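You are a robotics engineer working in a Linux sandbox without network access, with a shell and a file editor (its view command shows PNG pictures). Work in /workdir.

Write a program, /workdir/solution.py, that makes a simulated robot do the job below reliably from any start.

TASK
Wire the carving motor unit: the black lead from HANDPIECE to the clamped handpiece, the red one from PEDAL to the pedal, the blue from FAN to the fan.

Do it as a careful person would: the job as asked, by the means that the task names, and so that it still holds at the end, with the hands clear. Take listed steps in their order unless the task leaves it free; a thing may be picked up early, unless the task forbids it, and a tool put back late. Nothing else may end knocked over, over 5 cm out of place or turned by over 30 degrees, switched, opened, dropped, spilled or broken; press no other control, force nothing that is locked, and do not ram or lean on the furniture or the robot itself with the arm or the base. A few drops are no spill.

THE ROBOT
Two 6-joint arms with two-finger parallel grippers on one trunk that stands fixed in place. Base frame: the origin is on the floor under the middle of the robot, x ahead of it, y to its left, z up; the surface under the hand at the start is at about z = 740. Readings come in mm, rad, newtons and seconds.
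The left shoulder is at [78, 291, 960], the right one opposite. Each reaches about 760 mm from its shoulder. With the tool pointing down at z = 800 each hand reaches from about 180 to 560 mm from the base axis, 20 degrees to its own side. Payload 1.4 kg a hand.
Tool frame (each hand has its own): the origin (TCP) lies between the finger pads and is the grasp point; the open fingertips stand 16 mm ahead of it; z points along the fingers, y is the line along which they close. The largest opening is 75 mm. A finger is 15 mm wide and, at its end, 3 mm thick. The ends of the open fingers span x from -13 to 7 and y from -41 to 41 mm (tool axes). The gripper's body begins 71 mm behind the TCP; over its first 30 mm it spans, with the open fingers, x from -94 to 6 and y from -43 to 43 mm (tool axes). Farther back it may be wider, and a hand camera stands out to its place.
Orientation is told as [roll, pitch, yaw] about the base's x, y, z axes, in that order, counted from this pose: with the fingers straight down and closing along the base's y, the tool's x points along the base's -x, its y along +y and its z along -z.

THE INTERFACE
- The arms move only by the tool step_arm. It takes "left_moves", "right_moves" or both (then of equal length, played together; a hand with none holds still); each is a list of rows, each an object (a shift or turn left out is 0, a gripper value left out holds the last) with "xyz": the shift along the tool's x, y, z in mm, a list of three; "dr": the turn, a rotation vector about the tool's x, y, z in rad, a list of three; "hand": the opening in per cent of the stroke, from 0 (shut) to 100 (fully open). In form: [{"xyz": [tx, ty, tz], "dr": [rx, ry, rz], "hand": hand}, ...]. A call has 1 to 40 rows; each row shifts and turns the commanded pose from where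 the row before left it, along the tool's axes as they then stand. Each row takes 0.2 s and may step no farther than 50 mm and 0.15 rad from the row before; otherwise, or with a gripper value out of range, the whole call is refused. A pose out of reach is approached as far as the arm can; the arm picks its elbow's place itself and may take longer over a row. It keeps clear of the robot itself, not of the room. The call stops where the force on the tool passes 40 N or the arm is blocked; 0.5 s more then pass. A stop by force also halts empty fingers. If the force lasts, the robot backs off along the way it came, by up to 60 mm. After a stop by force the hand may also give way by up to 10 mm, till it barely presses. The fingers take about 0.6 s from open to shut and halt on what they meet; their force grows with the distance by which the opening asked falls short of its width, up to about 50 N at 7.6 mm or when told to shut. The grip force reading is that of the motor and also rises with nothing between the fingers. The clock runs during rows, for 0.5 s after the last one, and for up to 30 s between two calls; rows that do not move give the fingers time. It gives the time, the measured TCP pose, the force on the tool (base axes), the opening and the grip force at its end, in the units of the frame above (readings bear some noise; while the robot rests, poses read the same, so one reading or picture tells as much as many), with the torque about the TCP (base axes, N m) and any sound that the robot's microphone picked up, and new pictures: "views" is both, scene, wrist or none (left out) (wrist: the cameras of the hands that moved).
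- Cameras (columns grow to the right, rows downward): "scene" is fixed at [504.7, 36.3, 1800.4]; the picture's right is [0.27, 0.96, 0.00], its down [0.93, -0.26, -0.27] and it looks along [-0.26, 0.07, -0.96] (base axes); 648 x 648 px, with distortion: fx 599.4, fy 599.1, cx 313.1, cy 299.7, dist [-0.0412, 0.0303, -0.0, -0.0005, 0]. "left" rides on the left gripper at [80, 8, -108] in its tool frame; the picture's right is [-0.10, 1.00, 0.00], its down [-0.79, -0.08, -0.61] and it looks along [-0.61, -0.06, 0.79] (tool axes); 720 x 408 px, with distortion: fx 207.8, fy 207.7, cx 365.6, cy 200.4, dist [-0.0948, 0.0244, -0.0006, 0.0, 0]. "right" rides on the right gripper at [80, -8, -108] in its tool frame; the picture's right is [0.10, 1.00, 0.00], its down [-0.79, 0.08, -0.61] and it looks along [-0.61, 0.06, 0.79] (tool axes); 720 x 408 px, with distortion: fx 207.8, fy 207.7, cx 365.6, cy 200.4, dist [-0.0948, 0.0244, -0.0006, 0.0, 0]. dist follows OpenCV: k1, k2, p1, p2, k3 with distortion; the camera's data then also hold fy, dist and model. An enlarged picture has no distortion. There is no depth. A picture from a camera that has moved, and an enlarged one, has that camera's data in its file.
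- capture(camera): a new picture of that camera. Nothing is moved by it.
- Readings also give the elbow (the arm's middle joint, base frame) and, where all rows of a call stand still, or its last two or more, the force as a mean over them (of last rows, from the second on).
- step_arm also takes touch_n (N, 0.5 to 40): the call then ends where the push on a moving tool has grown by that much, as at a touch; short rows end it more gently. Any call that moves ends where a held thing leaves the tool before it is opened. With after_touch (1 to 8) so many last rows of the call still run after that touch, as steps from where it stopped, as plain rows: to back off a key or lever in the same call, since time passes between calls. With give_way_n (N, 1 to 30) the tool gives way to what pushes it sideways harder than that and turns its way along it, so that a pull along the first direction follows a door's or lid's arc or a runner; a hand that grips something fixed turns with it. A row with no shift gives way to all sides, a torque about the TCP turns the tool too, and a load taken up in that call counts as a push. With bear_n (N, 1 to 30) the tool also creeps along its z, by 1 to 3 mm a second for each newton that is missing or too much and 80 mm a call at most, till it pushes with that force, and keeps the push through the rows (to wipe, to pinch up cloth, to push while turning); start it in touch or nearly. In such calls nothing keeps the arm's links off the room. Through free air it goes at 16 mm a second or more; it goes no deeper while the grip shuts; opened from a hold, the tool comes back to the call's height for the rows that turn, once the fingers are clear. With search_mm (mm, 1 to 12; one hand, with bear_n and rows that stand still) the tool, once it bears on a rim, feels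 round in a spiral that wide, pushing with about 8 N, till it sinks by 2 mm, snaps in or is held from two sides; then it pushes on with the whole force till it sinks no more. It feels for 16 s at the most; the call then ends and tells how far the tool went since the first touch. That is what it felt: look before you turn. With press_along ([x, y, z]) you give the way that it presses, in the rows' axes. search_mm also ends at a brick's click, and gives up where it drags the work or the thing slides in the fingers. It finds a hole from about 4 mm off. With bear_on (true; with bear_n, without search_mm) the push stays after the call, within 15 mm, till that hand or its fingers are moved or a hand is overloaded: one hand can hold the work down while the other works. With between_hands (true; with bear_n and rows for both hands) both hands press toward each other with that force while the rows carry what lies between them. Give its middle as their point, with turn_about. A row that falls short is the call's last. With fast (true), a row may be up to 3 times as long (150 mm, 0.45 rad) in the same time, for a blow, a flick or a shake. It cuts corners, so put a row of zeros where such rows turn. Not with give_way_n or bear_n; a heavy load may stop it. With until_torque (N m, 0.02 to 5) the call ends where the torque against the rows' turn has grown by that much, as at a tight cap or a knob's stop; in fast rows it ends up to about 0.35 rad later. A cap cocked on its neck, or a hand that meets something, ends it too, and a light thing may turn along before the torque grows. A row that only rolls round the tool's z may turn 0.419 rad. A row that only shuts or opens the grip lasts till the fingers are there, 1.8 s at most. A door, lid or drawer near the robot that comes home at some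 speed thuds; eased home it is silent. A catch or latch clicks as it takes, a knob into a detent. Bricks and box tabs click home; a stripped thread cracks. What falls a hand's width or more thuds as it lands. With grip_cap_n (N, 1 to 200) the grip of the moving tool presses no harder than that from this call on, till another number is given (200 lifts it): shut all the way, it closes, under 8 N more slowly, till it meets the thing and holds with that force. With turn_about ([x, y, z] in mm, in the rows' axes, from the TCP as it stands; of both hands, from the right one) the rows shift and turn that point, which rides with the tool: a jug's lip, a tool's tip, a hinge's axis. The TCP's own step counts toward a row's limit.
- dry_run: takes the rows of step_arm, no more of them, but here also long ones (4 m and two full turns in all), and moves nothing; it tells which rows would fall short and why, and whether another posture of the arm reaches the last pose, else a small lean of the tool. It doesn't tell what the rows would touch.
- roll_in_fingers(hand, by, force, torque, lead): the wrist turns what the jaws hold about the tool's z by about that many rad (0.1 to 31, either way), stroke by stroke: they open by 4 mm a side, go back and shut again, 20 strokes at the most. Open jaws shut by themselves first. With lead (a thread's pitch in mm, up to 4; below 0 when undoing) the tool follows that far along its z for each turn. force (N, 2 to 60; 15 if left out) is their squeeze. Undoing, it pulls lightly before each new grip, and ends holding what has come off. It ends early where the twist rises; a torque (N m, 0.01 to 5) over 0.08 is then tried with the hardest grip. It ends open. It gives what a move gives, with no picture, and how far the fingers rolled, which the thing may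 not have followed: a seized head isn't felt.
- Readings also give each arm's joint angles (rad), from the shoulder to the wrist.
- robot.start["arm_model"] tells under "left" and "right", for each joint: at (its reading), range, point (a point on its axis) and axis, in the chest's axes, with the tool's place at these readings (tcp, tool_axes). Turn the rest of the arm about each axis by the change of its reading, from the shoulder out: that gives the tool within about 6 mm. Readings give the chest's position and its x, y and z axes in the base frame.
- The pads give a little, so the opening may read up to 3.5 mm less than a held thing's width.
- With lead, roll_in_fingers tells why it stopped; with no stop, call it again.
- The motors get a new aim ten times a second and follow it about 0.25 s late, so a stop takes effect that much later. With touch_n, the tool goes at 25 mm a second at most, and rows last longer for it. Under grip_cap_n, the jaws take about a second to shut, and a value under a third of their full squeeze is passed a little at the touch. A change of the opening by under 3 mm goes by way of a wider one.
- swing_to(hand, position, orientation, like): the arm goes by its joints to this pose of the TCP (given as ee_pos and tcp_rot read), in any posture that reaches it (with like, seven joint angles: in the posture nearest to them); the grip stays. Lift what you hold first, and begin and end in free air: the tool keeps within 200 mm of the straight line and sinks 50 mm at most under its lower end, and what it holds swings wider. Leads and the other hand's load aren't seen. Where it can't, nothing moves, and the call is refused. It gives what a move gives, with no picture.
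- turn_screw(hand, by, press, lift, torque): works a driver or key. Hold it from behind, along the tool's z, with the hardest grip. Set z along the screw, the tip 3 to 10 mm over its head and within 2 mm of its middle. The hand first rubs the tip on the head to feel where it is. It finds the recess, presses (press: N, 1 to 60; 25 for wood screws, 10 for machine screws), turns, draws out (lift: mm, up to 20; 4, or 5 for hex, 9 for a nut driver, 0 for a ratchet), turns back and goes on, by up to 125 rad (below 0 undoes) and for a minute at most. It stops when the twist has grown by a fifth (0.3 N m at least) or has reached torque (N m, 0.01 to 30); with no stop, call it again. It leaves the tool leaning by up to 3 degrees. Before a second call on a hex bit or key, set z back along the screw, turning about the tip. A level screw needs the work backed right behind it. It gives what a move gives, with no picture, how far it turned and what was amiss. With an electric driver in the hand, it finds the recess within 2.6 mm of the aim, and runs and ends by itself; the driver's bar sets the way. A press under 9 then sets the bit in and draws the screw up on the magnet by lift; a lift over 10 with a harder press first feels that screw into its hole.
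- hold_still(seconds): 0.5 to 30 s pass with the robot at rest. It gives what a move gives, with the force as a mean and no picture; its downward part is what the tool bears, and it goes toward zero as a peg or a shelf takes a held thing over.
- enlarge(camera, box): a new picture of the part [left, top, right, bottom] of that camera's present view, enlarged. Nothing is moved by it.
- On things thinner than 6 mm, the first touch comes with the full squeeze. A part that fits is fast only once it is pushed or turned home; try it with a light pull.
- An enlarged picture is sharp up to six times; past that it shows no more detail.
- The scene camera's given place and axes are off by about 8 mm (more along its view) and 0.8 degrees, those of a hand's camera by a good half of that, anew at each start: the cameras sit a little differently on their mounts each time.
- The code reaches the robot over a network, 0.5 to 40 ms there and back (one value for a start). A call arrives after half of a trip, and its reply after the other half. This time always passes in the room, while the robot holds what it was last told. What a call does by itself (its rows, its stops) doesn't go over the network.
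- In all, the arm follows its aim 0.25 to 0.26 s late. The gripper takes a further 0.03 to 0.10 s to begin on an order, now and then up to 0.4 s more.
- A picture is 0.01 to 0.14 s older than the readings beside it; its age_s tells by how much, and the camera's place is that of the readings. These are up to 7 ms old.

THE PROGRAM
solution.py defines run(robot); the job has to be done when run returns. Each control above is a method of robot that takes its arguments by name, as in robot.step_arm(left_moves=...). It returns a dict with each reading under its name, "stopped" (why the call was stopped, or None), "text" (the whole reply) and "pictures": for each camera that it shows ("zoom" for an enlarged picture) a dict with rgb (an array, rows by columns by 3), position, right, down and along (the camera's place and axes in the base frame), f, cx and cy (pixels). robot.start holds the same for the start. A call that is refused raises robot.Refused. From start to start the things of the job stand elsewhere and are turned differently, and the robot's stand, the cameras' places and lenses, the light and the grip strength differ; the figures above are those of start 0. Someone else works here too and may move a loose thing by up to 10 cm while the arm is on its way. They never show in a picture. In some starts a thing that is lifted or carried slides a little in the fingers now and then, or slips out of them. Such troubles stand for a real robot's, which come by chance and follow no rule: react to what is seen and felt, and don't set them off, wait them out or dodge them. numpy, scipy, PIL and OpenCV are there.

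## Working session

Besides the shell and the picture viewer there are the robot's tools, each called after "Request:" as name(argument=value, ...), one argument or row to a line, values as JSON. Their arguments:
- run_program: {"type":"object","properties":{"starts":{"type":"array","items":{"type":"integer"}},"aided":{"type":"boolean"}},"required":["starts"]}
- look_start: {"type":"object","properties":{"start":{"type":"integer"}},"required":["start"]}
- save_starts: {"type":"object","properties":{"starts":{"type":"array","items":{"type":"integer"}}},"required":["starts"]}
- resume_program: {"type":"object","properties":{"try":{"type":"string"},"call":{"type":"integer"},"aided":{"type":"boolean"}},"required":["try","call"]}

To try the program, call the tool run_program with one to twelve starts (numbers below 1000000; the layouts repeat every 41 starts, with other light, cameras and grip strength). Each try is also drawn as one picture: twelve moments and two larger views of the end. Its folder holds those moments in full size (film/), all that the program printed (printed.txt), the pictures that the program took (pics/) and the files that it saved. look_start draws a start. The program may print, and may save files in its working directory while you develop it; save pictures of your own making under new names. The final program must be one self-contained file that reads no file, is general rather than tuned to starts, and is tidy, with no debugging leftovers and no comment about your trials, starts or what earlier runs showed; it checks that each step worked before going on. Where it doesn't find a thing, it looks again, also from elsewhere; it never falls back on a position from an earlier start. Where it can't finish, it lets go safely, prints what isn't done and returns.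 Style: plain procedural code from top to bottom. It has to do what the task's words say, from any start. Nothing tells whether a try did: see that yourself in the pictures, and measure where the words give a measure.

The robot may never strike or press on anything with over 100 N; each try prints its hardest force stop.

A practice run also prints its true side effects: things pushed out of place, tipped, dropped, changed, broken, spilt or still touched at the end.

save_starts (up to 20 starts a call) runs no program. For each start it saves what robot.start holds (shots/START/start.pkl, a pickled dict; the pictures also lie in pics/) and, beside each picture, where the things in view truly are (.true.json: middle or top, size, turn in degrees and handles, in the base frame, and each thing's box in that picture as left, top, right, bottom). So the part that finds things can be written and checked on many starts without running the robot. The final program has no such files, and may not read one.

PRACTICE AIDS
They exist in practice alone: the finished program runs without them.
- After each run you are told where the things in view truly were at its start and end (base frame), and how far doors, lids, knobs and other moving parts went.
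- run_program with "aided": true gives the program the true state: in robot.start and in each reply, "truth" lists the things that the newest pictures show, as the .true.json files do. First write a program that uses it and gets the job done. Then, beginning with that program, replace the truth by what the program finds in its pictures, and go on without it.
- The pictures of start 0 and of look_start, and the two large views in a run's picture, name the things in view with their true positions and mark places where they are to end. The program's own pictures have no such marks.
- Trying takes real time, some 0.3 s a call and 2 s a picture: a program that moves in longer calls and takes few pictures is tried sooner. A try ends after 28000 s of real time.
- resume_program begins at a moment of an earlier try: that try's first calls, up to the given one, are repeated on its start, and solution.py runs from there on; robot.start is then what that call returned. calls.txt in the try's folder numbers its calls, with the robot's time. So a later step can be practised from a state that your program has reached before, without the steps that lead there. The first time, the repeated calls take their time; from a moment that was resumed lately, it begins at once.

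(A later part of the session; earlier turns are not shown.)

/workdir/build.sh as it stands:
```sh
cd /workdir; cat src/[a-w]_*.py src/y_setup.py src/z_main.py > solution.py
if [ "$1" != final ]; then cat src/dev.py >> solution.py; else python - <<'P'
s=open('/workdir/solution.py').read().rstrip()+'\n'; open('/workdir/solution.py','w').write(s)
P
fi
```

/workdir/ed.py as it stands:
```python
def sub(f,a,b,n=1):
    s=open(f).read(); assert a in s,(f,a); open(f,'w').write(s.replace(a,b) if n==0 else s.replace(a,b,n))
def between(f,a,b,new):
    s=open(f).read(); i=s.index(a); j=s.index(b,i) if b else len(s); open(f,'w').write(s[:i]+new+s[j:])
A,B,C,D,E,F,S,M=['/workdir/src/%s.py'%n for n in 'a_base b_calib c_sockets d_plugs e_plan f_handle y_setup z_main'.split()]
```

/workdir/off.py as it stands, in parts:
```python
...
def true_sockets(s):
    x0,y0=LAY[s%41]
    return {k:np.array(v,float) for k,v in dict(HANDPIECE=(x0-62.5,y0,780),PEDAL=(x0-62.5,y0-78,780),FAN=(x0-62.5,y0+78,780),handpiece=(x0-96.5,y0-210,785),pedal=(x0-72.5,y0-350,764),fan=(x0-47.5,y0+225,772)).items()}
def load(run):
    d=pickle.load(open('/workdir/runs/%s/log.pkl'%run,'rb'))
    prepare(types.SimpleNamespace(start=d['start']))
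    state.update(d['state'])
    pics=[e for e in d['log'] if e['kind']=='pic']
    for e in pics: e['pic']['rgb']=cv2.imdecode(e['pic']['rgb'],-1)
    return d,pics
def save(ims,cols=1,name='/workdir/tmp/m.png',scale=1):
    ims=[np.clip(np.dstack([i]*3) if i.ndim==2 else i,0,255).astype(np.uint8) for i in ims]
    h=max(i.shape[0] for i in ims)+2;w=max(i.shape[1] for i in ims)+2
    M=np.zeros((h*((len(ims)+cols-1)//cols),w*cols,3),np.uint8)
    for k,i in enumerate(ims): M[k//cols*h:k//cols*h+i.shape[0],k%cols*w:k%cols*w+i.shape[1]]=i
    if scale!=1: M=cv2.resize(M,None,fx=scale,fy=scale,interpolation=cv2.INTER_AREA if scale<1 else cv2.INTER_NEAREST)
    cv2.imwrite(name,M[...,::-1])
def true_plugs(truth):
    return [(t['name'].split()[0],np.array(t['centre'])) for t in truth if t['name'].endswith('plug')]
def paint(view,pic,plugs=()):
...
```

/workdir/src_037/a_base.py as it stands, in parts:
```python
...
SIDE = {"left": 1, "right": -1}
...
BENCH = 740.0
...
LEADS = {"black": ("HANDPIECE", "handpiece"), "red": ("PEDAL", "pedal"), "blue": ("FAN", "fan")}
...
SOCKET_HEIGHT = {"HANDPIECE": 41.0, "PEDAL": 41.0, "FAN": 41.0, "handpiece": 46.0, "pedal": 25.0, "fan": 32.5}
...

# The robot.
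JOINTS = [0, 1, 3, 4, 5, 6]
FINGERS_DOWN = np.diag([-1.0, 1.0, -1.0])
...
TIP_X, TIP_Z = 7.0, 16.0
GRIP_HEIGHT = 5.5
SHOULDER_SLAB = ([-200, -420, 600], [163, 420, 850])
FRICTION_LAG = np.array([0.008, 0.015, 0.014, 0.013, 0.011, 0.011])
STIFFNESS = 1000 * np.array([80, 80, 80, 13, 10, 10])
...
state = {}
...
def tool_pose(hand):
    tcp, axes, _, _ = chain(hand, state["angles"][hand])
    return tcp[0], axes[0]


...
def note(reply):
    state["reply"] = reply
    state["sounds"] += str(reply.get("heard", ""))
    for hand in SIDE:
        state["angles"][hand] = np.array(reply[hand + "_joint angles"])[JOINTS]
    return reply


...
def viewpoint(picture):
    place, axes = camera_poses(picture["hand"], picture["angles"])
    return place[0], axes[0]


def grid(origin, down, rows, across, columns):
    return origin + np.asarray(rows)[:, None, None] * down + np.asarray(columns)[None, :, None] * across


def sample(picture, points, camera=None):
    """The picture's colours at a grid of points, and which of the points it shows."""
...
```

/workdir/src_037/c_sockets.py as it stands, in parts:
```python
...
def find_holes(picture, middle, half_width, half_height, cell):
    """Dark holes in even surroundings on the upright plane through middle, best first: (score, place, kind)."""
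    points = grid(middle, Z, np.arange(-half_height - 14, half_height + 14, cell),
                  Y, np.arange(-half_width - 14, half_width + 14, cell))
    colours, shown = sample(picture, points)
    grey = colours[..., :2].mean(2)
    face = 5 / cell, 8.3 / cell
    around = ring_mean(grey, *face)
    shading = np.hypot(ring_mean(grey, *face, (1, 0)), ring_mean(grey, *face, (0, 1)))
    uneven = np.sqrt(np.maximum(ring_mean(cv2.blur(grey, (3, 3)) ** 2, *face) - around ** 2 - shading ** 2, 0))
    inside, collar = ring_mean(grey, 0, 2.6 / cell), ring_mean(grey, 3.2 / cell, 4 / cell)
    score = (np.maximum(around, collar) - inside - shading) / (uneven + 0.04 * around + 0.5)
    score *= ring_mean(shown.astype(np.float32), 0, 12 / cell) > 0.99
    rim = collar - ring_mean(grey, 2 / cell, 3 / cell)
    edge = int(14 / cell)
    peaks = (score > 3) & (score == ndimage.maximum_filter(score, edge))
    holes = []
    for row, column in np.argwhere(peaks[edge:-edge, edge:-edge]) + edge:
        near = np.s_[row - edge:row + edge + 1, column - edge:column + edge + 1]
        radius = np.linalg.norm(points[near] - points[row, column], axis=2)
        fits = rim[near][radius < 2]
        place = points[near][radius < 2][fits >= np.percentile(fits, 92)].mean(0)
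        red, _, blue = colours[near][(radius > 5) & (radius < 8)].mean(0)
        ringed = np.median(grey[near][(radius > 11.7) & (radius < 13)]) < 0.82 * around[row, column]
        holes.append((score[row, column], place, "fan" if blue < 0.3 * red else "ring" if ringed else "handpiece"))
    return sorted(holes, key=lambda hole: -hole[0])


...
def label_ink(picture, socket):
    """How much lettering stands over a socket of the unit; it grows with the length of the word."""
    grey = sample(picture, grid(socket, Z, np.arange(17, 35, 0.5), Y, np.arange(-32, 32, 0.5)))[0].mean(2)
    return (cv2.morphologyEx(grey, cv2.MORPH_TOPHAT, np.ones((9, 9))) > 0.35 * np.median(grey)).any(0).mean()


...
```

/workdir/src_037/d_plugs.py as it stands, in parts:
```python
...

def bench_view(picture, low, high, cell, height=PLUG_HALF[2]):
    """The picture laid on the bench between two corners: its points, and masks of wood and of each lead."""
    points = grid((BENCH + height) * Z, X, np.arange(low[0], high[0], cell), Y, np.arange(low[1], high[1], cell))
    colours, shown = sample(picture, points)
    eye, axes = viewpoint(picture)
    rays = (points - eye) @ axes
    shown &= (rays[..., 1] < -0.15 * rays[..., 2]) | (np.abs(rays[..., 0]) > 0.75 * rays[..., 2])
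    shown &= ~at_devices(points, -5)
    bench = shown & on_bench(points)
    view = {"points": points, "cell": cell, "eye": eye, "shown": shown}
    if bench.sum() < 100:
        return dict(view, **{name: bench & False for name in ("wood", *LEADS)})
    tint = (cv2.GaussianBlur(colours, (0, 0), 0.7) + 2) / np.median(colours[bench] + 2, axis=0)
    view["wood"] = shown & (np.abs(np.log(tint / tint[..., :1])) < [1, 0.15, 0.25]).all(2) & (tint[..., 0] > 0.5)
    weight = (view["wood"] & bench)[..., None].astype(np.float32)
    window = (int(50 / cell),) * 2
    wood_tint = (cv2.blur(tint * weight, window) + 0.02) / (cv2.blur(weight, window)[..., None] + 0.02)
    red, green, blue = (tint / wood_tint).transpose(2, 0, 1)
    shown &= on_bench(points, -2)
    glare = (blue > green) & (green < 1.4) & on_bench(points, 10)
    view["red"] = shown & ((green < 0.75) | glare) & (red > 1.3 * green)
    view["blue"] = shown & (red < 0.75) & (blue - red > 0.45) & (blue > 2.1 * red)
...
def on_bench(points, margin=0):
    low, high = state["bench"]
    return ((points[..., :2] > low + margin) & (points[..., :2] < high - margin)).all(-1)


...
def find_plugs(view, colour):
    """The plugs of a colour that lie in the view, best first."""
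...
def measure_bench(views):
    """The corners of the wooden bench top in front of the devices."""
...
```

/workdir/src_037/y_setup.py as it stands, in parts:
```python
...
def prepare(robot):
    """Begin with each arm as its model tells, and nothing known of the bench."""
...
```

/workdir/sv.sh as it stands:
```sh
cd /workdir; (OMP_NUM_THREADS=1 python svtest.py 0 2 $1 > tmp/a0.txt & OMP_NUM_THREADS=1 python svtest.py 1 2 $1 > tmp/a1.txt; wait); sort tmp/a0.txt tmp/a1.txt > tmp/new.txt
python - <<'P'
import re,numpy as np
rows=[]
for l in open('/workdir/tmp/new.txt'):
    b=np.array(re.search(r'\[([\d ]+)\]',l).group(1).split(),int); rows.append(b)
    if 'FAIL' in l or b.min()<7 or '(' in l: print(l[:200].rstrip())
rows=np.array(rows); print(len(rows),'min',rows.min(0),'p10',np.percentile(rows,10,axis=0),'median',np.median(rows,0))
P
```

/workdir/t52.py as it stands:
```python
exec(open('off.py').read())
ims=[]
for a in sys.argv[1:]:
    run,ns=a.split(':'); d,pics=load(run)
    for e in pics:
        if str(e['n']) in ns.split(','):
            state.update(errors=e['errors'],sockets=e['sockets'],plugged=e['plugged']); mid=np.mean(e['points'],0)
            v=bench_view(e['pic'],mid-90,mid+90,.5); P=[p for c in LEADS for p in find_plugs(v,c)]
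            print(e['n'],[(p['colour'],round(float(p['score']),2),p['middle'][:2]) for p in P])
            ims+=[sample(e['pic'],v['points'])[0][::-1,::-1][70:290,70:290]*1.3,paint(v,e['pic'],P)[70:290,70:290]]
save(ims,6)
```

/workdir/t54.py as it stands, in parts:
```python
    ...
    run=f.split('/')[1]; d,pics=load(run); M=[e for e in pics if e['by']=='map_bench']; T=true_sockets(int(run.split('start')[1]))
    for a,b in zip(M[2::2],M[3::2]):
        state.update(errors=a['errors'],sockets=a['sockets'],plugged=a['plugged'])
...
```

```bash
cd /workdir && python - <<'EOF'
exec(open('/workdir/off.py').read())
d,pics=load('037_start168'); ims=[]
M=[e for e in pics if e['by']=='map_bench' and e['pic']['hand']=='left' and e['n']>200]
for e in [M[0],M[1],M[3]]: ims.append(cv2.resize(e['pic']['rgb'][::-1,::-1],(446,253),interpolation=cv2.INTER_AREA))
print([(e['n'],[p.astype(int).tolist() for c,p in true_plugs(e['truth']) if c=='blue' and p[2]!=780],[t['centre'] for t in e['truth'] if t['name']=='blue lead']) for e in M[:10]])
for e in d['log']:
    if e['kind']=='call' and (239<=e['n']<=246) and e['name']=='step_arm':
        r=e['reply']; state['errors']=e['errors']; note(r); p,a=tool_pose('left'); print(e['n'],len(e['args'].get('left_moves',[])),p,Rotation.from_matrix(a@FINGERS_DOWN).as_euler('yxz',degrees=True).round(),r['left_contact_force'],r['left_finger_gap'],r['stopped'])
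save(ims,3)
EOF
ls runs/037_start168/film
```

```text
[(216, [[455, 292, 747], [471, -167, 747]], [[463.0, 63.0, 743.0]]), (268, [[387, 187, 747]], [[467.0, 185.0, 749.0]]), (274, [[387, 187, 747]], [[467.0, 185.0, 749.0]]), (310, [[362, 235, 747]], [[470.0, 195.0, 749.0]]), (346, [[495, 129, 747], [493, 38, 779]], [[537.0, 103.0, 813.0]]), (362, [[463, 168, 747], [493, 38, 779]], [[525.0, 103.0, 813.0]]), (366, [[463, 168, 747], [493, 38, 779]], [[525.0, 103.0, 813.0]]), (405, [[381, 191, 747], [493, 38, 779]], [[468.0, 182.0, 751.0]]), (441, [[368, 230, 747], [492, 38, 779]], [[472.0, 185.0, 748.0]]), (479, [[496, 129, 747], [493, 38, 778]], [[535.0, 102.0, 810.0]])]
239 7 [360.9 -89.7 786. ] [ -44.   -1. -117.] [-0.7, -0.5, -2.7] 14.2 None
240 35 [ 453.2   87.1 1362.7] [-85.  -0. -14.] [-1.2, 1.7, -2.8] 14.2 None
241 13 [ 498.9  143.6 1312.8] [-84.   0. -10.] [3.1, -0.8, 2.8] 14.2 None
243 28 [ 501.4  132.6 1118.4] [-84.   0. -10.] [-1.3, 0.3, 1.7] 14.2 None
244 21 [441.6 -47.9 951.4] [-44.  -0.  -0.] [-3.3, 5.9, -1.0] 14.2 None
245 11 [451.6  65.3 823.6] [-46.  -0.  -0.] [0.6, -0.3, 1.7] 14.2 None
00_0s.png
01_51s.png
02_94s.png
03_190s.png
04_285s.png
05_445s.png
06_643s.png
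07_943s.png
08_1108s.png
09_1368s.png
10_1597s.png
11_1946s.png
```

View /workdir/tmp/m.png

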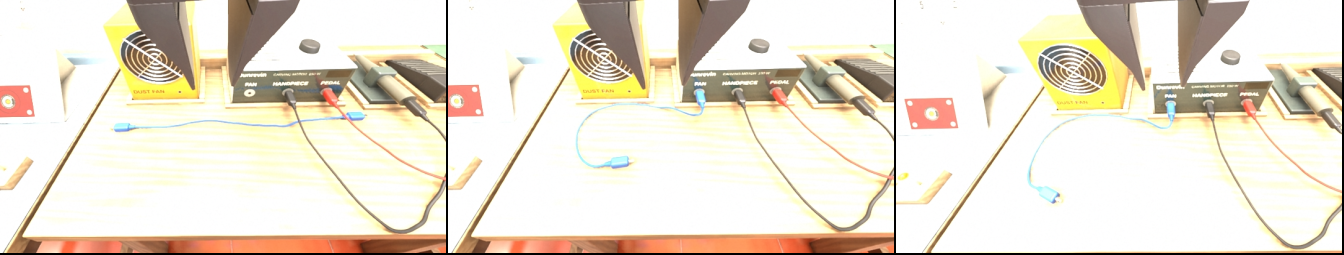

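```bash
cd /workdir && cat > t55.py <<'EOF'
exec(open('/workdir/off.py').read())
ims=[]
for a in sys.argv[1:]:
    run,ns=a.split(':'); d,pics=load(run)
    for e in pics:
        if str(e['n']) in ns.split(','):
            state.update(errors=e['errors'],sockets=e['sockets'],plugged=e['plugged'])
            S=np.array(list(state['sockets'].values())); low,high=S.min(0)-[260,220,0],S.max(0)+[0,260,0]
            v=bench_view(e['pic'],low,high,1); P=[p for c in LEADS for p in find_plugs(v,c)]; col=sample(e['pic'],v['points'])[0]
            print(e['n'],'wood',np.median(col[v['shown']&on_bench(v['points'])],0),[(p['colour'],round(float(p['score']),2),p['middle'][:2]) for p in P])
            for c,p in true_plugs(e['truth']):
                if p[2]<755: i,j=(p-low)[:2].astype(int); print('   ',c,p,col[i-8:i+13:4,j].astype(int).tolist())
            k=np.s_[:,60:500] if e['pic']['hand']=='left' else np.s_[:,-500:-60]
            ims.append(np.vstack([col[::-1,::-1][:250][k],paint(v,e['pic'],P)[:250][k]]))
save(ims,3)
EOF
python t55.py 037_start168:216,268,310; python - <<'EOF'
exec(open('/workdir/off.py').read())
R=[]
for f in sorted(glob.glob('/workdir/runs/0[123]*/log.pkl')):
    d=pickle.load(open(f,'rb'))
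    for e in [e for e in d['log'] if e['kind']=='pic' and e['by']=='map_bench'][:2]:
        im=cv2.imdecode(e['pic']['rgb'],-1); h,w=im.shape[:2]
        R.append((np.median(im[h//4:h//2,w//3:2*w//3].reshape(-1,3),0).astype(int).tolist(),f.split('/')[3],e['pic']['hand']))
R.sort(); print(len(R),R[:5],R[len(R)//2],R[-12:])
EOF
```

```text
216 wood [255. 255. 237.] []
    blue [455. 292. 747.] [[132, 164, 242], [170, 236, 254], [197, 254, 253], [178, 255, 255], [209, 249, 249], [255, 255, 255]]
    blue [ 471. -167.  747.] [[153, 202, 249], [176, 254, 255], [152, 243, 254], [163, 237, 247], [249, 255, 236], [255, 255, 224]]
268 wood [255. 255. 249.] []
    blue [387. 187. 747.] [[142, 159, 223], [178, 239, 255], [201, 250, 250], [193, 255, 255], [197, 241, 245], [254, 255, 244]]
310 wood [255. 255. 254.] []
    blue [362. 235. 747.] [[204, 255, 254], [225, 255, 254], [221, 255, 254], [189, 247, 247], [255, 255, 242], [254, 255, 254]]
226 [([78, 57, 38], '018_start58', 'right'), ([78, 57, 38], '019_start47', 'left'), ([78, 61, 43], '036_start149', 'right'), ([81, 61, 40], '036_start152', 'right'), ([83, 60, 41], '030_start98', 'right')] ([116, 88, 61], '031_start43', 'right') [([149, 116, 86], '031_start84', 'left'), ([151, 117, 83], '030_start86', 'left'), ([153, 117, 83], '025_start51', 'right'), ([153, 124, 92], '031_start48', 'right'), ([154, 115, 83], '035_start136', 'left'), ([158, 127, 98], '030_start92', 'right'), ([162, 118, 80], '035_start112', 'left'), ([162, 121, 85], '036_start150', 'left'), ([163, 130, 99], '030_start86', 'right'), ([165, 133, 95], '025_start51', 'left'), ([180, 145, 109], '030_start92', 'left'), ([255, 255, 248], '037_start168', 'left')]
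```

View /workdir/tmp/m.png

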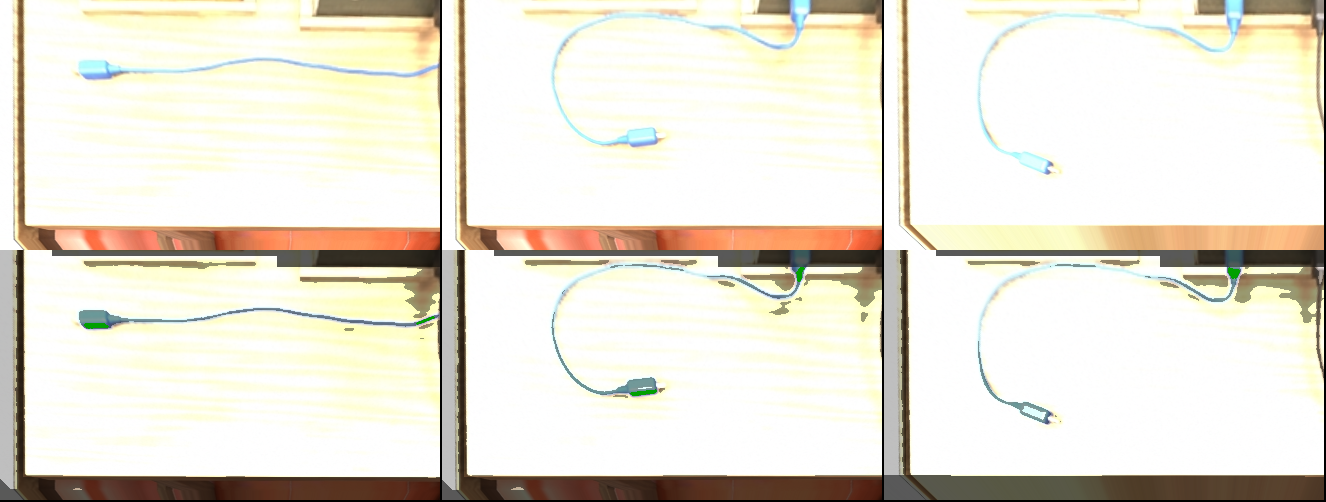

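```bash
cd /workdir && python - <<'EOF'
exec(open('ed.py').read())
sub(D,'''    tint = (cv2.GaussianBlur(colours, (0, 0), 0.7) + 2) / np.median(colours[bench] + 2, axis=0)
''','''    tint = tints(cv2.GaussianBlur(colours, (0, 0), 0.7) + 2, np.median(colours[bench] + 2, axis=0))
''')
sub(D,'def bench_view','''def tints(colours, wood):
    """Colours as shares of the wood's.  Where a bright picture cuts red or green off, they are judged by the blue."""
    for channel, ratio in ((1, 1.4), (0, 1.35)):
        if wood[channel] > CUT_OFF:
            wood[channel] = max(wood[channel], ratio * wood[channel + 1])
    red, green, blue = (colours / wood).transpose(2, 0, 1)
    green = np.maximum(green, blue * (colours[..., 1] > CUT_OFF))
    red = np.maximum(red, green * (blue / green) ** 2.5 * (colours[..., 0] > CUT_OFF))
    return np.dstack([red, green, blue])


def bench_view''')
sub(A,'''# The robot.
''','''# The robot.
''')
sub(A,'''GRIP_HEIGHT = 5.5
''','''GRIP_HEIGHT = 5.5
CUT_OFF = 243
''')
s=open('t54.py').read()
s=s.replace("            v=bench_view(e['pic'],low,high,1)","""            if len(sys.argv)>4:
                im=e['pic']['rgb']; h,w=im.shape[:2]; e['pic']['rgb']=np.clip(im*(float(sys.argv[4])/np.median(im[h//4:h//2,w//3:2*w//3,0])),0,255).astype(np.uint8)
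            v=bench_view(e['pic'],low,high,1)""").replace("zip(M[2::2],M[3::2])","zip(M[2::4],M[3::4])")
open('t54.py','w').write(s)
EOF
cat > t54.sh <<'EOF'
(OMP_NUM_THREADS=1 python t54.py 0 2 "$1" $2 > tmp/a0.txt & OMP_NUM_THREADS=1 python t54.py 1 2 "$1" $2 > tmp/a1.txt; wait); echo "level $2"; cat tmp/a0.txt tmp/a1.txt | awk '{print $1, $4, ($1=="ok"? substr($5,1,3):"")}' | sort | uniq -c | tr -s ' \n' ' '; echo
EOF
sh t54.sh 037_start168; cat tmp/a0.txt | grep -v ^ok; for g in 60 200 250 300 380 480; do sh t54.sh 036 $g; done
```

```text
level 
 1 ok black 0.7 1 ok black 0.8 1 ok blue 0.5 2 ok blue 0.6 15 ok blue 0.7 2 ok blue 0.8 1 ok red 0.6 1 ok red 0.7 2 ok red 0.8 
level 60
 10 ok black 0.7 14 ok black 0.8 3 ok blue 0.6 48 ok blue 0.7 28 ok blue 0.8 1 ok red 0.6 1 ok red 0.7 47 ok red 0.8 4 ok red 0.9 
level 200
 9 ok black 0.7 15 ok black 0.8 1 ok blue 0.6 45 ok blue 0.7 32 ok blue 0.8 1 ok blue 0.9 1 ok red 0.6 1 ok red 0.7 45 ok red 0.8 6 ok red 0.9 
level 250
 8 ok black 0.7 16 ok black 0.8 1 ok blue 0.6 45 ok blue 0.7 32 ok blue 0.8 1 ok blue 0.9 1 ok red 0.6 3 ok red 0.7 46 ok red 0.8 3 ok red 0.9 
level 300
 7 ok black 0.7 17 ok black 0.8 2 ok blue 0.6 42 ok blue 0.7 34 ok blue 0.8 1 ok blue 0.9 1 ok red 0.5 8 ok red 0.7 43 ok red 0.8 1 ok red 0.9 
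level 380
 1 ok black 0.6 8 ok black 0.7 14 ok black 0.8 1 ok black 0.9 5 ok blue 0.6 47 ok blue 0.7 27 ok blue 0.8 1 ok red 0.4 2 ok red 0.5 2 ok red 0.6 21 ok red 0.7 27 ok red 0.8 
level 480
 4 MISS red 3 ok black 0.6 3 ok black 0.7 15 ok black 0.8 3 ok black 0.9 21 ok blue 0.6 40 ok blue 0.7 18 ok blue 0.8 2 ok red 0.4 16 ok red 0.5 17 ok red 0.6 12 ok red 0.7 2 ok red 0.8 
```

```bash
cd /workdir && cat > g3.py <<'EOF'
_sw=sweep_for_sockets
def sweep_for_sockets(p):
    p['rgb']=np.clip(p['rgb']*GAIN,0,255).astype(np.uint8); return _sw(p)
EOF
(cat g3.py; echo GAIN=3.0) > g4.py; (cat g3.py; echo GAIN=0.55) > g5.py; sh sv.sh g4.py | grep -E "FAIL|min" | cut -c1-220 | tail -12; sh sv.sh g5.py | grep -E "FAIL|min" | cut -c1-220| tail; L=$(grep "look_near(left" runs/037_start168/trace.txt | sed 's/#\([0-9]*\).*/\1/' | head -7 | tr '\n' ','); python t52.py 037_start168:$L
```

```text
025_start51 FAIL [16 15 15 10 15 14] 22 [('fan', 'handpiece', 8.3), ('fan', 'handpiece', 7.4), ('fan', 'handpiece', 6.1)] [('handpiece', 3.4, [502, 277, 786]), ('handpiece', 3.2, [491, 232, 786])]
025_start53 FAIL [19 18 18 21 17 14] 23 [('fan', 'handpiece', 13.1), ('fan', 'handpiece', 14.1), ('FAN', 'handpiece', 9.4)]
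030_start86 FAIL [15 15 15 14 15 13] 21 [('fan', 'handpiece', 10.7), ('fan', 'handpiece', 12.8)] [('handpiece', 3.1, [459, 248, 785]), ('handpiece', 3.6, [461, 280, 786]), ('handpiece', 3.5, [462, 161
030_start92 FAIL [13 13 12  7 13 12] 23 [('fan', 'handpiece', 9.3), ('fan', 'handpiece', 9.4), ('fan', 'handpiece', 11.6), ('fan', 'handpiece', 11.3)] [('handpiece', 3.5, [499, 246, 785]), ('handpiece
030_start96 FAIL [14 14 13  7 12 12] 24  [('handpiece', 3.4, [559, -242, 786])]
031_start48 FAIL [16 16 16 14 15 12] 20  [('fan', 4.2, [479, 346, 772]), ('fan', 3.7, [483, 340, 772]), ('handpiece', 3.2, [421, 385, 786])]
031_start52 FAIL [14 18 13 16 16  9] 20 [('HANDPIECE', 'handpiece', 9.7), ('FAN', 'handpiece', 9.7), ('fan', 'handpiece', 7.5), ('FAN', 'handpiece', 8.4), ('HANDPIECE', 'handpiece', 8.2), ('fan', 'han
031_start84 FAIL [17 17 15 11 15 14] 21 [('fan', 'handpiece', 14.0), ('fan', 'handpiece', 12.6)] [('handpiece', 4.1, [462, 464, 786]), ('handpiece', 3.6, [463, 347, 786])]
032_start135 FAIL [18 18 18 12 18 15] 22 [('fan', 'handpiece', 15.2), ('HANDPIECE', 'handpiece', 16.1), ('fan', 'handpiece', 14.3), ('HANDPIECE', 'handpiece', 6.9), ('FAN', 'handpiece', 6.4)]
034_start30 FAIL [16 16 15 13 14 14] 21 [('fan', 'handpiece', 14.0), ('fan', 'handpiece', 14.4), ('fan', 'handpiece', 14.1), ('fan', 'handpiece', 11.2)] [('handpiece', 4.1, [467, 243, 785]), ('handpie
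035_start71 FAIL [18 16 17 11 15 13] 18 [('fan', 'handpiece', 12.6)] [('handpiece', 3.2, [469, 245, 786]), ('handpiece', 3.4, [469, 277, 786]), ('handpiece', 3.1, [470, 158, 786]), ('handpiece', 3.5,
86 min [13 13 12  7 11  9] p10 [16. 16. 15.  8. 13. 13.] median [17.  17.5 17.  14.  16.  14. ]
86 min [12 12 12  6  9 12] p10 [13.  13.  13.   6.5 11.  13. ] median [14. 14. 14. 12. 13. 14.]
60 [('black', 0.89, array([ 348.9, -187.3]))]
231 [('blue', 0.88, array([ 353. , -106.3]))]
351 [('blue', 0.73, array([495.2, 129.7]))]
360 [('blue', 0.81, array([464.5, 165.6]))]
604 [('blue', 0.85, array([485.2, 172.7]))]
753 [('blue', 0.86, array([436. ,  38.9]))]
760 [('blue', 0.87, array([432.6,  35.2]))]
```

View /workdir/tmp/m.png

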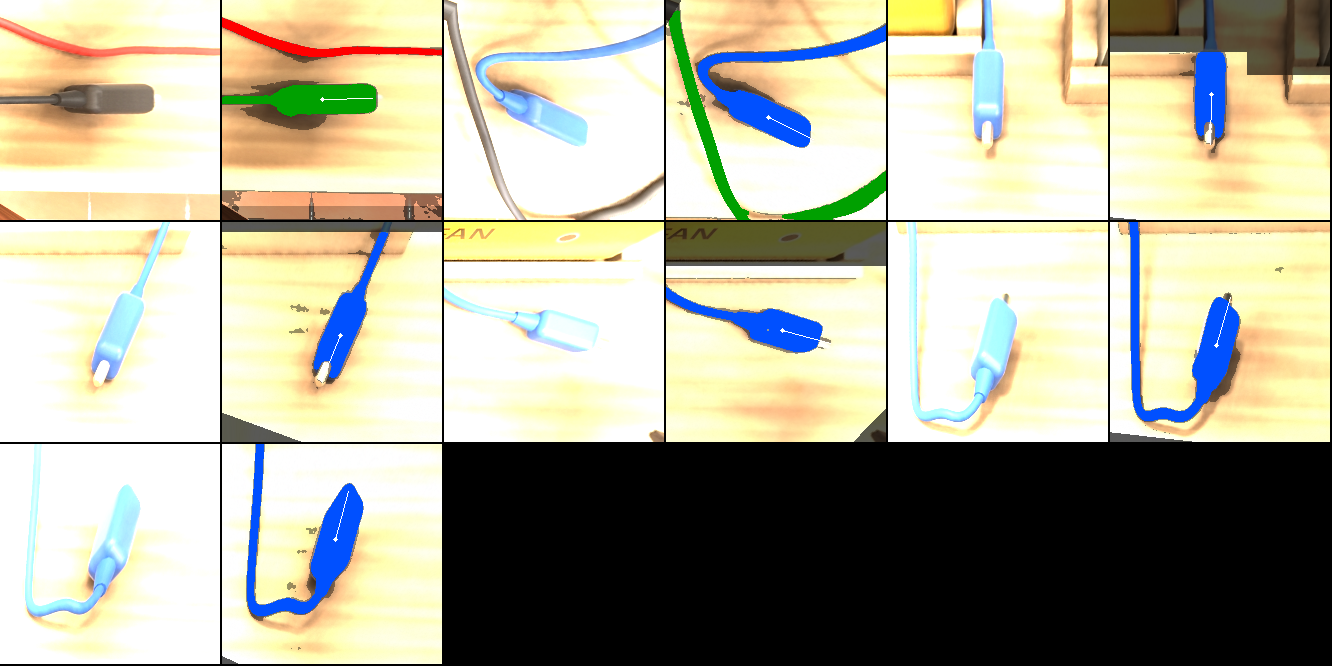

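```bash
cd /workdir && cat > t56.py <<'EOF'
exec(open('off.py').read())
R={}
for f in sorted(glob.glob('svc/*.pkl')):
    d=pickle.load(open(f,'rb')); state.clear(); state.update(d['state']); T=true_sockets(int(f.split('start')[1][:-4]))
    for p in d['pics']:
        p['rgb']=cv2.imdecode(p['rgb'],-1)
        for k,v in T.items():
            for _,place,_ in find_holes(p,v,14,14,.5)[:1]:
                P=grid(place,Z,np.arange(-14,14,.5),Y,np.arange(-14,14,.5)); c=sample(p,P)[0]; r=np.linalg.norm(P-place,axis=2)
                R.setdefault(k if k.islower() else 'panel',[]).append(c[(r>5)&(r<8)].mean(0))
for k,v in R.items():
    v=np.array(v); print(k,[np.percentile(100*np.minimum(g*v[:,2],255)/np.minimum(g*v[:,0],255),[0,5,50,90,100]).round() for g in (1,3)])
EOF
python t56.py
```

```text
panel [array([ 60.,  70.,  80.,  92., 104.]), array([ 60.,  72.,  89., 100., 101.])]
handpiece [array([50., 57., 70., 81., 96.]), array([ 50.,  57.,  71.,  82., 100.])]
fan [array([ 9., 11., 16., 22., 29.]), array([ 9., 13., 22., 36., 87.])]
pedal [array([64., 67., 79., 89., 99.]), array([ 64.,  68.,  81., 100., 100.])]
```

```bash
cd /workdir && python - <<'EOF'
exec(open('ed.py').read())
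sub(C,'''        holes.append((score[row, column], place, "fan" if blue < 0.3 * red else "ring" if ringed else "handpiece"))
''','''        yellow = blue < (0.55 if red > CUT_OFF else 0.4) * red
        holes.append((score[row, column], place, "fan" if yellow else "ring" if ringed else "handpiece"))
''')
EOF
cat > t57.py <<'EOF'
exec(open('off.py').read())
R={};I=[]
for gain in (1,3):
  R={};I=[]
  for f in sorted(glob.glob('svc/*.pkl')):
    d=pickle.load(open(f,'rb')); state.clear(); state.update(d['state']); T=true_sockets(int(f.split('start')[1][:-4])); ink={}
    for p in d['pics']:
        p['rgb']=np.clip(cv2.imdecode(p['rgb'],-1)*float(gain if p['hand']=='left' else 1),0,255).astype(np.uint8)
        for k,v in T.items():
            for _,place,_ in find_holes(p,v,14,14,.5)[:1]:
                eye=viewpoint(p)[0]; place=eye+(place-eye)*(BENCH+(SOCKET_HEIGHT[k] if k in('fan','handpiece') else 35)-eye[2])/(place[2]-eye[2])
                P=grid(place,Z,np.arange(-14,14,.5),Y,np.arange(-14,14,.5)); c=sample(p,P)[0][...,:2].mean(2); r=np.linalg.norm(P-place,axis=2)
                R.setdefault(k if k.islower() else 'panel',[]).append(np.median(c[(r>11.7)&(r<13)])/c[(r>5)&(r<8.3)].mean())
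                if k.isupper(): ink.setdefault(k,[]).append(label_ink(p,place))
    I.append([np.median(ink[k]) for k in ('FAN','PEDAL','HANDPIECE')] if len(ink)==3 else [np.nan]*3)
  for k,v in R.items(): print(gain,k,np.percentile(100*np.array(v),[0,5,50,95,100]))
  I=100*np.array(I); print(np.nanpercentile(np.c_[I,np.diff(I)],[0,5,50,100],axis=0).T)
EOF
python t57.py
```

```text
1 panel [30.6 34.3 44.  54.  59.7]
1 handpiece [ 94.7  97.4  99.7 101.8 107.9]
1 fan [ 97.7  98.4  99.7 101.1 102.7]
1 pedal [24.6 28.8 34.8 41.3 45. ]
[[ 35.2  36.7  37.1  38.3]
 [ 60.9  61.3  62.5  64.5]
 [ 82.   93.1  97.7 100. ]
 [ 23.4  24.3  25.4  27. ]
 [ 18.8  29.8  35.2  37.5]]
3 panel [30.9 35.5 46.3 70.5 99.6]
3 handpiece [ 94.7  97.4  99.7 101.7 107.9]
3 fan [ 98.2  99.2 100.  100.7 103.8]
3 pedal [24.6 28.8 34.9 41.6 45. ]
[[ 14.8  30.1  37.1  38.3]
 [ 29.7  55.1  62.5  64.5]
 [ 27.3  55.1  96.9  99.2]
 [  3.9  17.9  25.2  46.9]
 [-12.9   1.4  34.4  37.5]]
```

```bash
cd /workdir && cat > t58.py <<'EOF'
exec(open('off.py').read())
out=[];tips=[]
for f in sorted(glob.glob('runs/03[0-7]*/log.pkl')):
    run=f.split('/')[1]; d=pickle.load(open(f,'rb')); prepare(types.SimpleNamespace(start=d['start'])); state.update(d['state'])
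    tips.append([len(state['tips'][h]) for h in SIDE])
    M=[e for e in d['log'] if e['kind']=='pic' and e['by']=='map_bench'][:2]
    if not M: continue
    state.update(errors=M[0]['errors'],sockets=M[0]['sockets'],plugged={})
    S=np.array(list(state['sockets'].values())); low,high=S.min(0)-[260,220,0],S.max(0)+[0,260,0]
    raw=[cv2.imdecode(e['pic']['rgb'],-1) for e in M]; row=[]
    for g in (1,3,.55):
        state['bench']=low[:2]+[130,220],high[:2]+[100,-260]
        P=[dict(e['pic'],rgb=np.clip(im*float(g if '168' not in run else 1),0,255).astype(np.uint8)) for e,im in zip(M,raw)]
        b=measure_bench([bench_view(p,low,high,1) for p in P]); h=state['sockets']['HANDPIECE']
        row+=[b[0][0]-h[0],b[0][1]-h[1],b[1][1]-h[1]]
    out.append(row)
    if '168' in run: print(np.array(row),[d['start']['pictures'][h]['rgb'].mean() for h in SIDE])
print(np.percentile(out,[0,5,50,95,100],axis=0).T); print(np.bincount(np.ravel(tips)))
EOF
python t58.py; sh sv.sh | tail -1;  sh sv.sh g4.py | grep -c FAIL
```

```text
[-217.9 -483.1  403.9 -217.9 -483.1  403.9 -217.9 -483.1  403.9] [np.float64(215.64166326252723), np.float64(88.52206222766884)]
[[-219.6 -217.7 -214.5 -211.2 -208.8]
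 [-490.2 -488.2 -484.7 -482.2 -480.7]
 [ 398.6  399.6  402.3  404.8  406.1]
 [-218.9 -217.5 -213.9 -210.2 -208.8]
 [-490.2 -487.3 -484.4 -480.9 -480.6]
 [ 397.8  398.4  401.3  404.2  404.9]
 [-219.6 -217.7 -214.6 -211.3 -208.8]
 [-490.2 -488.2 -484.7 -482.2 -480.7]
 [ 398.6  399.6  402.3  404.8  406.1]]
[  0   1 131]
86 min [13 14 13  6 10 13] p10 [14. 15. 14.  7. 12. 14.] median [16.  16.  16.  13.5 15.  16. ]
10
```

Request:
save_starts(
  starts=[205,206,207,208,209,210,211,212,213,214,215,216,217,218,219,220,221,222,223,224],
)

```text
shots/205: start.pkl, pics/000_scene.true.json, pics/000_right.true.json, pics/000_left.true.json
shots/206: start.pkl, pics/000_scene.true.json, pics/000_right.true.json, pics/000_left.true.json
shots/207: start.pkl, pics/000_scene.true.json, pics/000_right.true.json, pics/000_left.true.json
shots/208: start.pkl, pics/000_scene.true.json, pics/000_right.true.json, pics/000_left.true.json
shots/209: start.pkl, pics/000_scene.true.json, pics/000_right.true.json, pics/000_left.true.json
shots/210: start.pkl, pics/000_scene.true.json, pics/000_right.true.json, pics/000_left.true.json
shots/211: start.pkl, pics/000_scene.true.json, pics/000_right.true.json, pics/000_left.true.json
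shots/212: start.pkl, pics/000_scene.true.json, pics/000_right.true.json, pics/000_left.true.json
shots/213: start.pkl, pics/000_scene.true.json, pics/000_right.true.json, pics/000_left.true.json
shots/214: start.pkl, pics/000_scene.true.json, pics/000_right.true.json, pics/000_left.true.json
shots/215: start.pkl, pics/000_scene.true.json, pics/000_right.true.json, pics/000_left.true.json
shots/216: start.pkl, pics/000_scene.true.json, pics/000_right.true.json, pics/000_left.true.json
shots/217: start.pkl, pics/000_scene.true.json, pics/000_right.true.json, pics/000_left.true.json
shots/218: start.pkl, pics/000_scene.true.json, pics/000_right.true.json, pics/000_left.true.json
shots/219: start.pkl, pics/000_scene.true.json, pics/000_right.true.json, pics/000_left.true.json
shots/220: start.pkl, pics/000_scene.true.json, pics/000_right.true.json, pics/000_left.true.json
shots/221: start.pkl, pics/000_scene.true.json, pics/000_right.true.json, pics/000_left.true.json
shots/222: start.pkl, pics/000_scene.true.json, pics/000_right.true.json, pics/000_left.true.json
shots/223: start.pkl, pics/000_scene.true.json, pics/000_right.true.json, pics/000_left.true.json
shots/224: start.pkl, pics/000_scene.true.json, pics/000_right.true.json, pics/000_left.true.json
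```

Request:
save_starts(
  starts=[225,226,227,228,229,230,231,232,233,234,235,236,246,247,248,249,250,251,252,253],
)

```text
shots/225: start.pkl, pics/000_scene.true.json, pics/000_right.true.json, pics/000_left.true.json
shots/226: start.pkl, pics/000_scene.true.json, pics/000_right.true.json, pics/000_left.true.json
shots/227: start.pkl, pics/000_scene.true.json, pics/000_right.true.json, pics/000_left.true.json
shots/228: start.pkl, pics/000_scene.true.json, pics/000_right.true.json, pics/000_left.true.json
shots/229: start.pkl, pics/000_scene.true.json, pics/000_right.true.json, pics/000_left.true.json
shots/230: start.pkl, pics/000_scene.true.json, pics/000_right.true.json, pics/000_left.true.json
shots/231: start.pkl, pics/000_scene.true.json, pics/000_right.true.json, pics/000_left.true.json
shots/232: start.pkl, pics/000_scene.true.json, pics/000_right.true.json, pics/000_left.true.json
shots/233: start.pkl, pics/000_scene.true.json, pics/000_right.true.json, pics/000_left.true.json
shots/234: start.pkl, pics/000_scene.true.json, pics/000_right.true.json, pics/000_left.true.json
shots/235: start.pkl, pics/000_scene.true.json, pics/000_right.true.json, pics/000_left.true.json
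shots/236: start.pkl, pics/000_scene.true.json, pics/000_right.true.json, pics/000_left.true.json
shots/246: start.pkl, pics/000_scene.true.json, pics/000_right.true.json, pics/000_left.true.json
shots/247: start.pkl, pics/000_scene.true.json, pics/000_right.true.json, pics/000_left.true.json
shots/248: start.pkl, pics/000_scene.true.json, pics/000_right.true.json, pics/000_left.true.json
shots/249: start.pkl, pics/000_scene.true.json, pics/000_right.true.json, pics/000_left.true.json
shots/250: start.pkl, pics/000_scene.true.json, pics/000_right.true.json, pics/000_left.true.json
shots/251: start.pkl, pics/000_scene.true.json, pics/000_right.true.json, pics/000_left.true.json
shots/252: start.pkl, pics/000_scene.true.json, pics/000_right.true.json, pics/000_left.true.json
shots/253: start.pkl, pics/000_scene.true.json, pics/000_right.true.json, pics/000_left.true.json
```

```bash
cd /workdir && cat > t59.py <<'EOF'
import pickle,glob,numpy as np,cv2
np.set_printoptions(precision=2,suppress=True,linewidth=200)
R=[]
for f in glob.glob('shots/*/start.pkl'):
    s=int(f.split('/')[1])
    if s<200: continue
    d=pickle.load(open(f,'rb'))
    for h in('left','right'):
        im=d['pictures'][h]['rgb'].astype(np.float32); g=im.mean(2); m=im.mean((0,1))
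        fine=g-cv2.GaussianBlur(g,(0,0),1)
        R.append((s,h[0],g.mean(),m[2]/m[0],np.median(abs(fine))/g.mean()*100,np.percentile(abs(fine),99)/g.mean()*100))
for k,name in ((2,'level'),(3,'b/r'),(4,'grain'),(5,'sharp')):
    R.sort(key=lambda r:r[k]); f=lambda L:' '.join('%d%s:%.2f'%(r[0],r[1],r[k]) for r in L)
    print(name,f(R[:4]),'|',f([R[len(R)//2]]),'|',f(R[-4:]))
EOF
python t59.py; sh build.sh; python -c "import solution"
```

```text
level 248r:53.19 213l:71.89 253r:72.02 227l:72.73 | 219r:92.89 | 250l:118.23 252r:118.69 207r:121.71 220r:123.59
b/r 213l:0.61 223r:0.62 209r:0.62 215r:0.64 | 227l:0.73 | 236r:0.83 206l:0.84 225l:0.85 234r:0.87
grain 214r:0.48 206l:0.52 252r:0.54 235r:0.55 | 210l:0.86 | 216l:1.73 227l:1.87 232l:2.03 248r:2.35
sharp 214r:9.19 252r:9.68 230r:9.77 229r:9.78 | 236l:16.92 | 233l:27.34 232l:27.66 223l:28.70 215r:29.85
```

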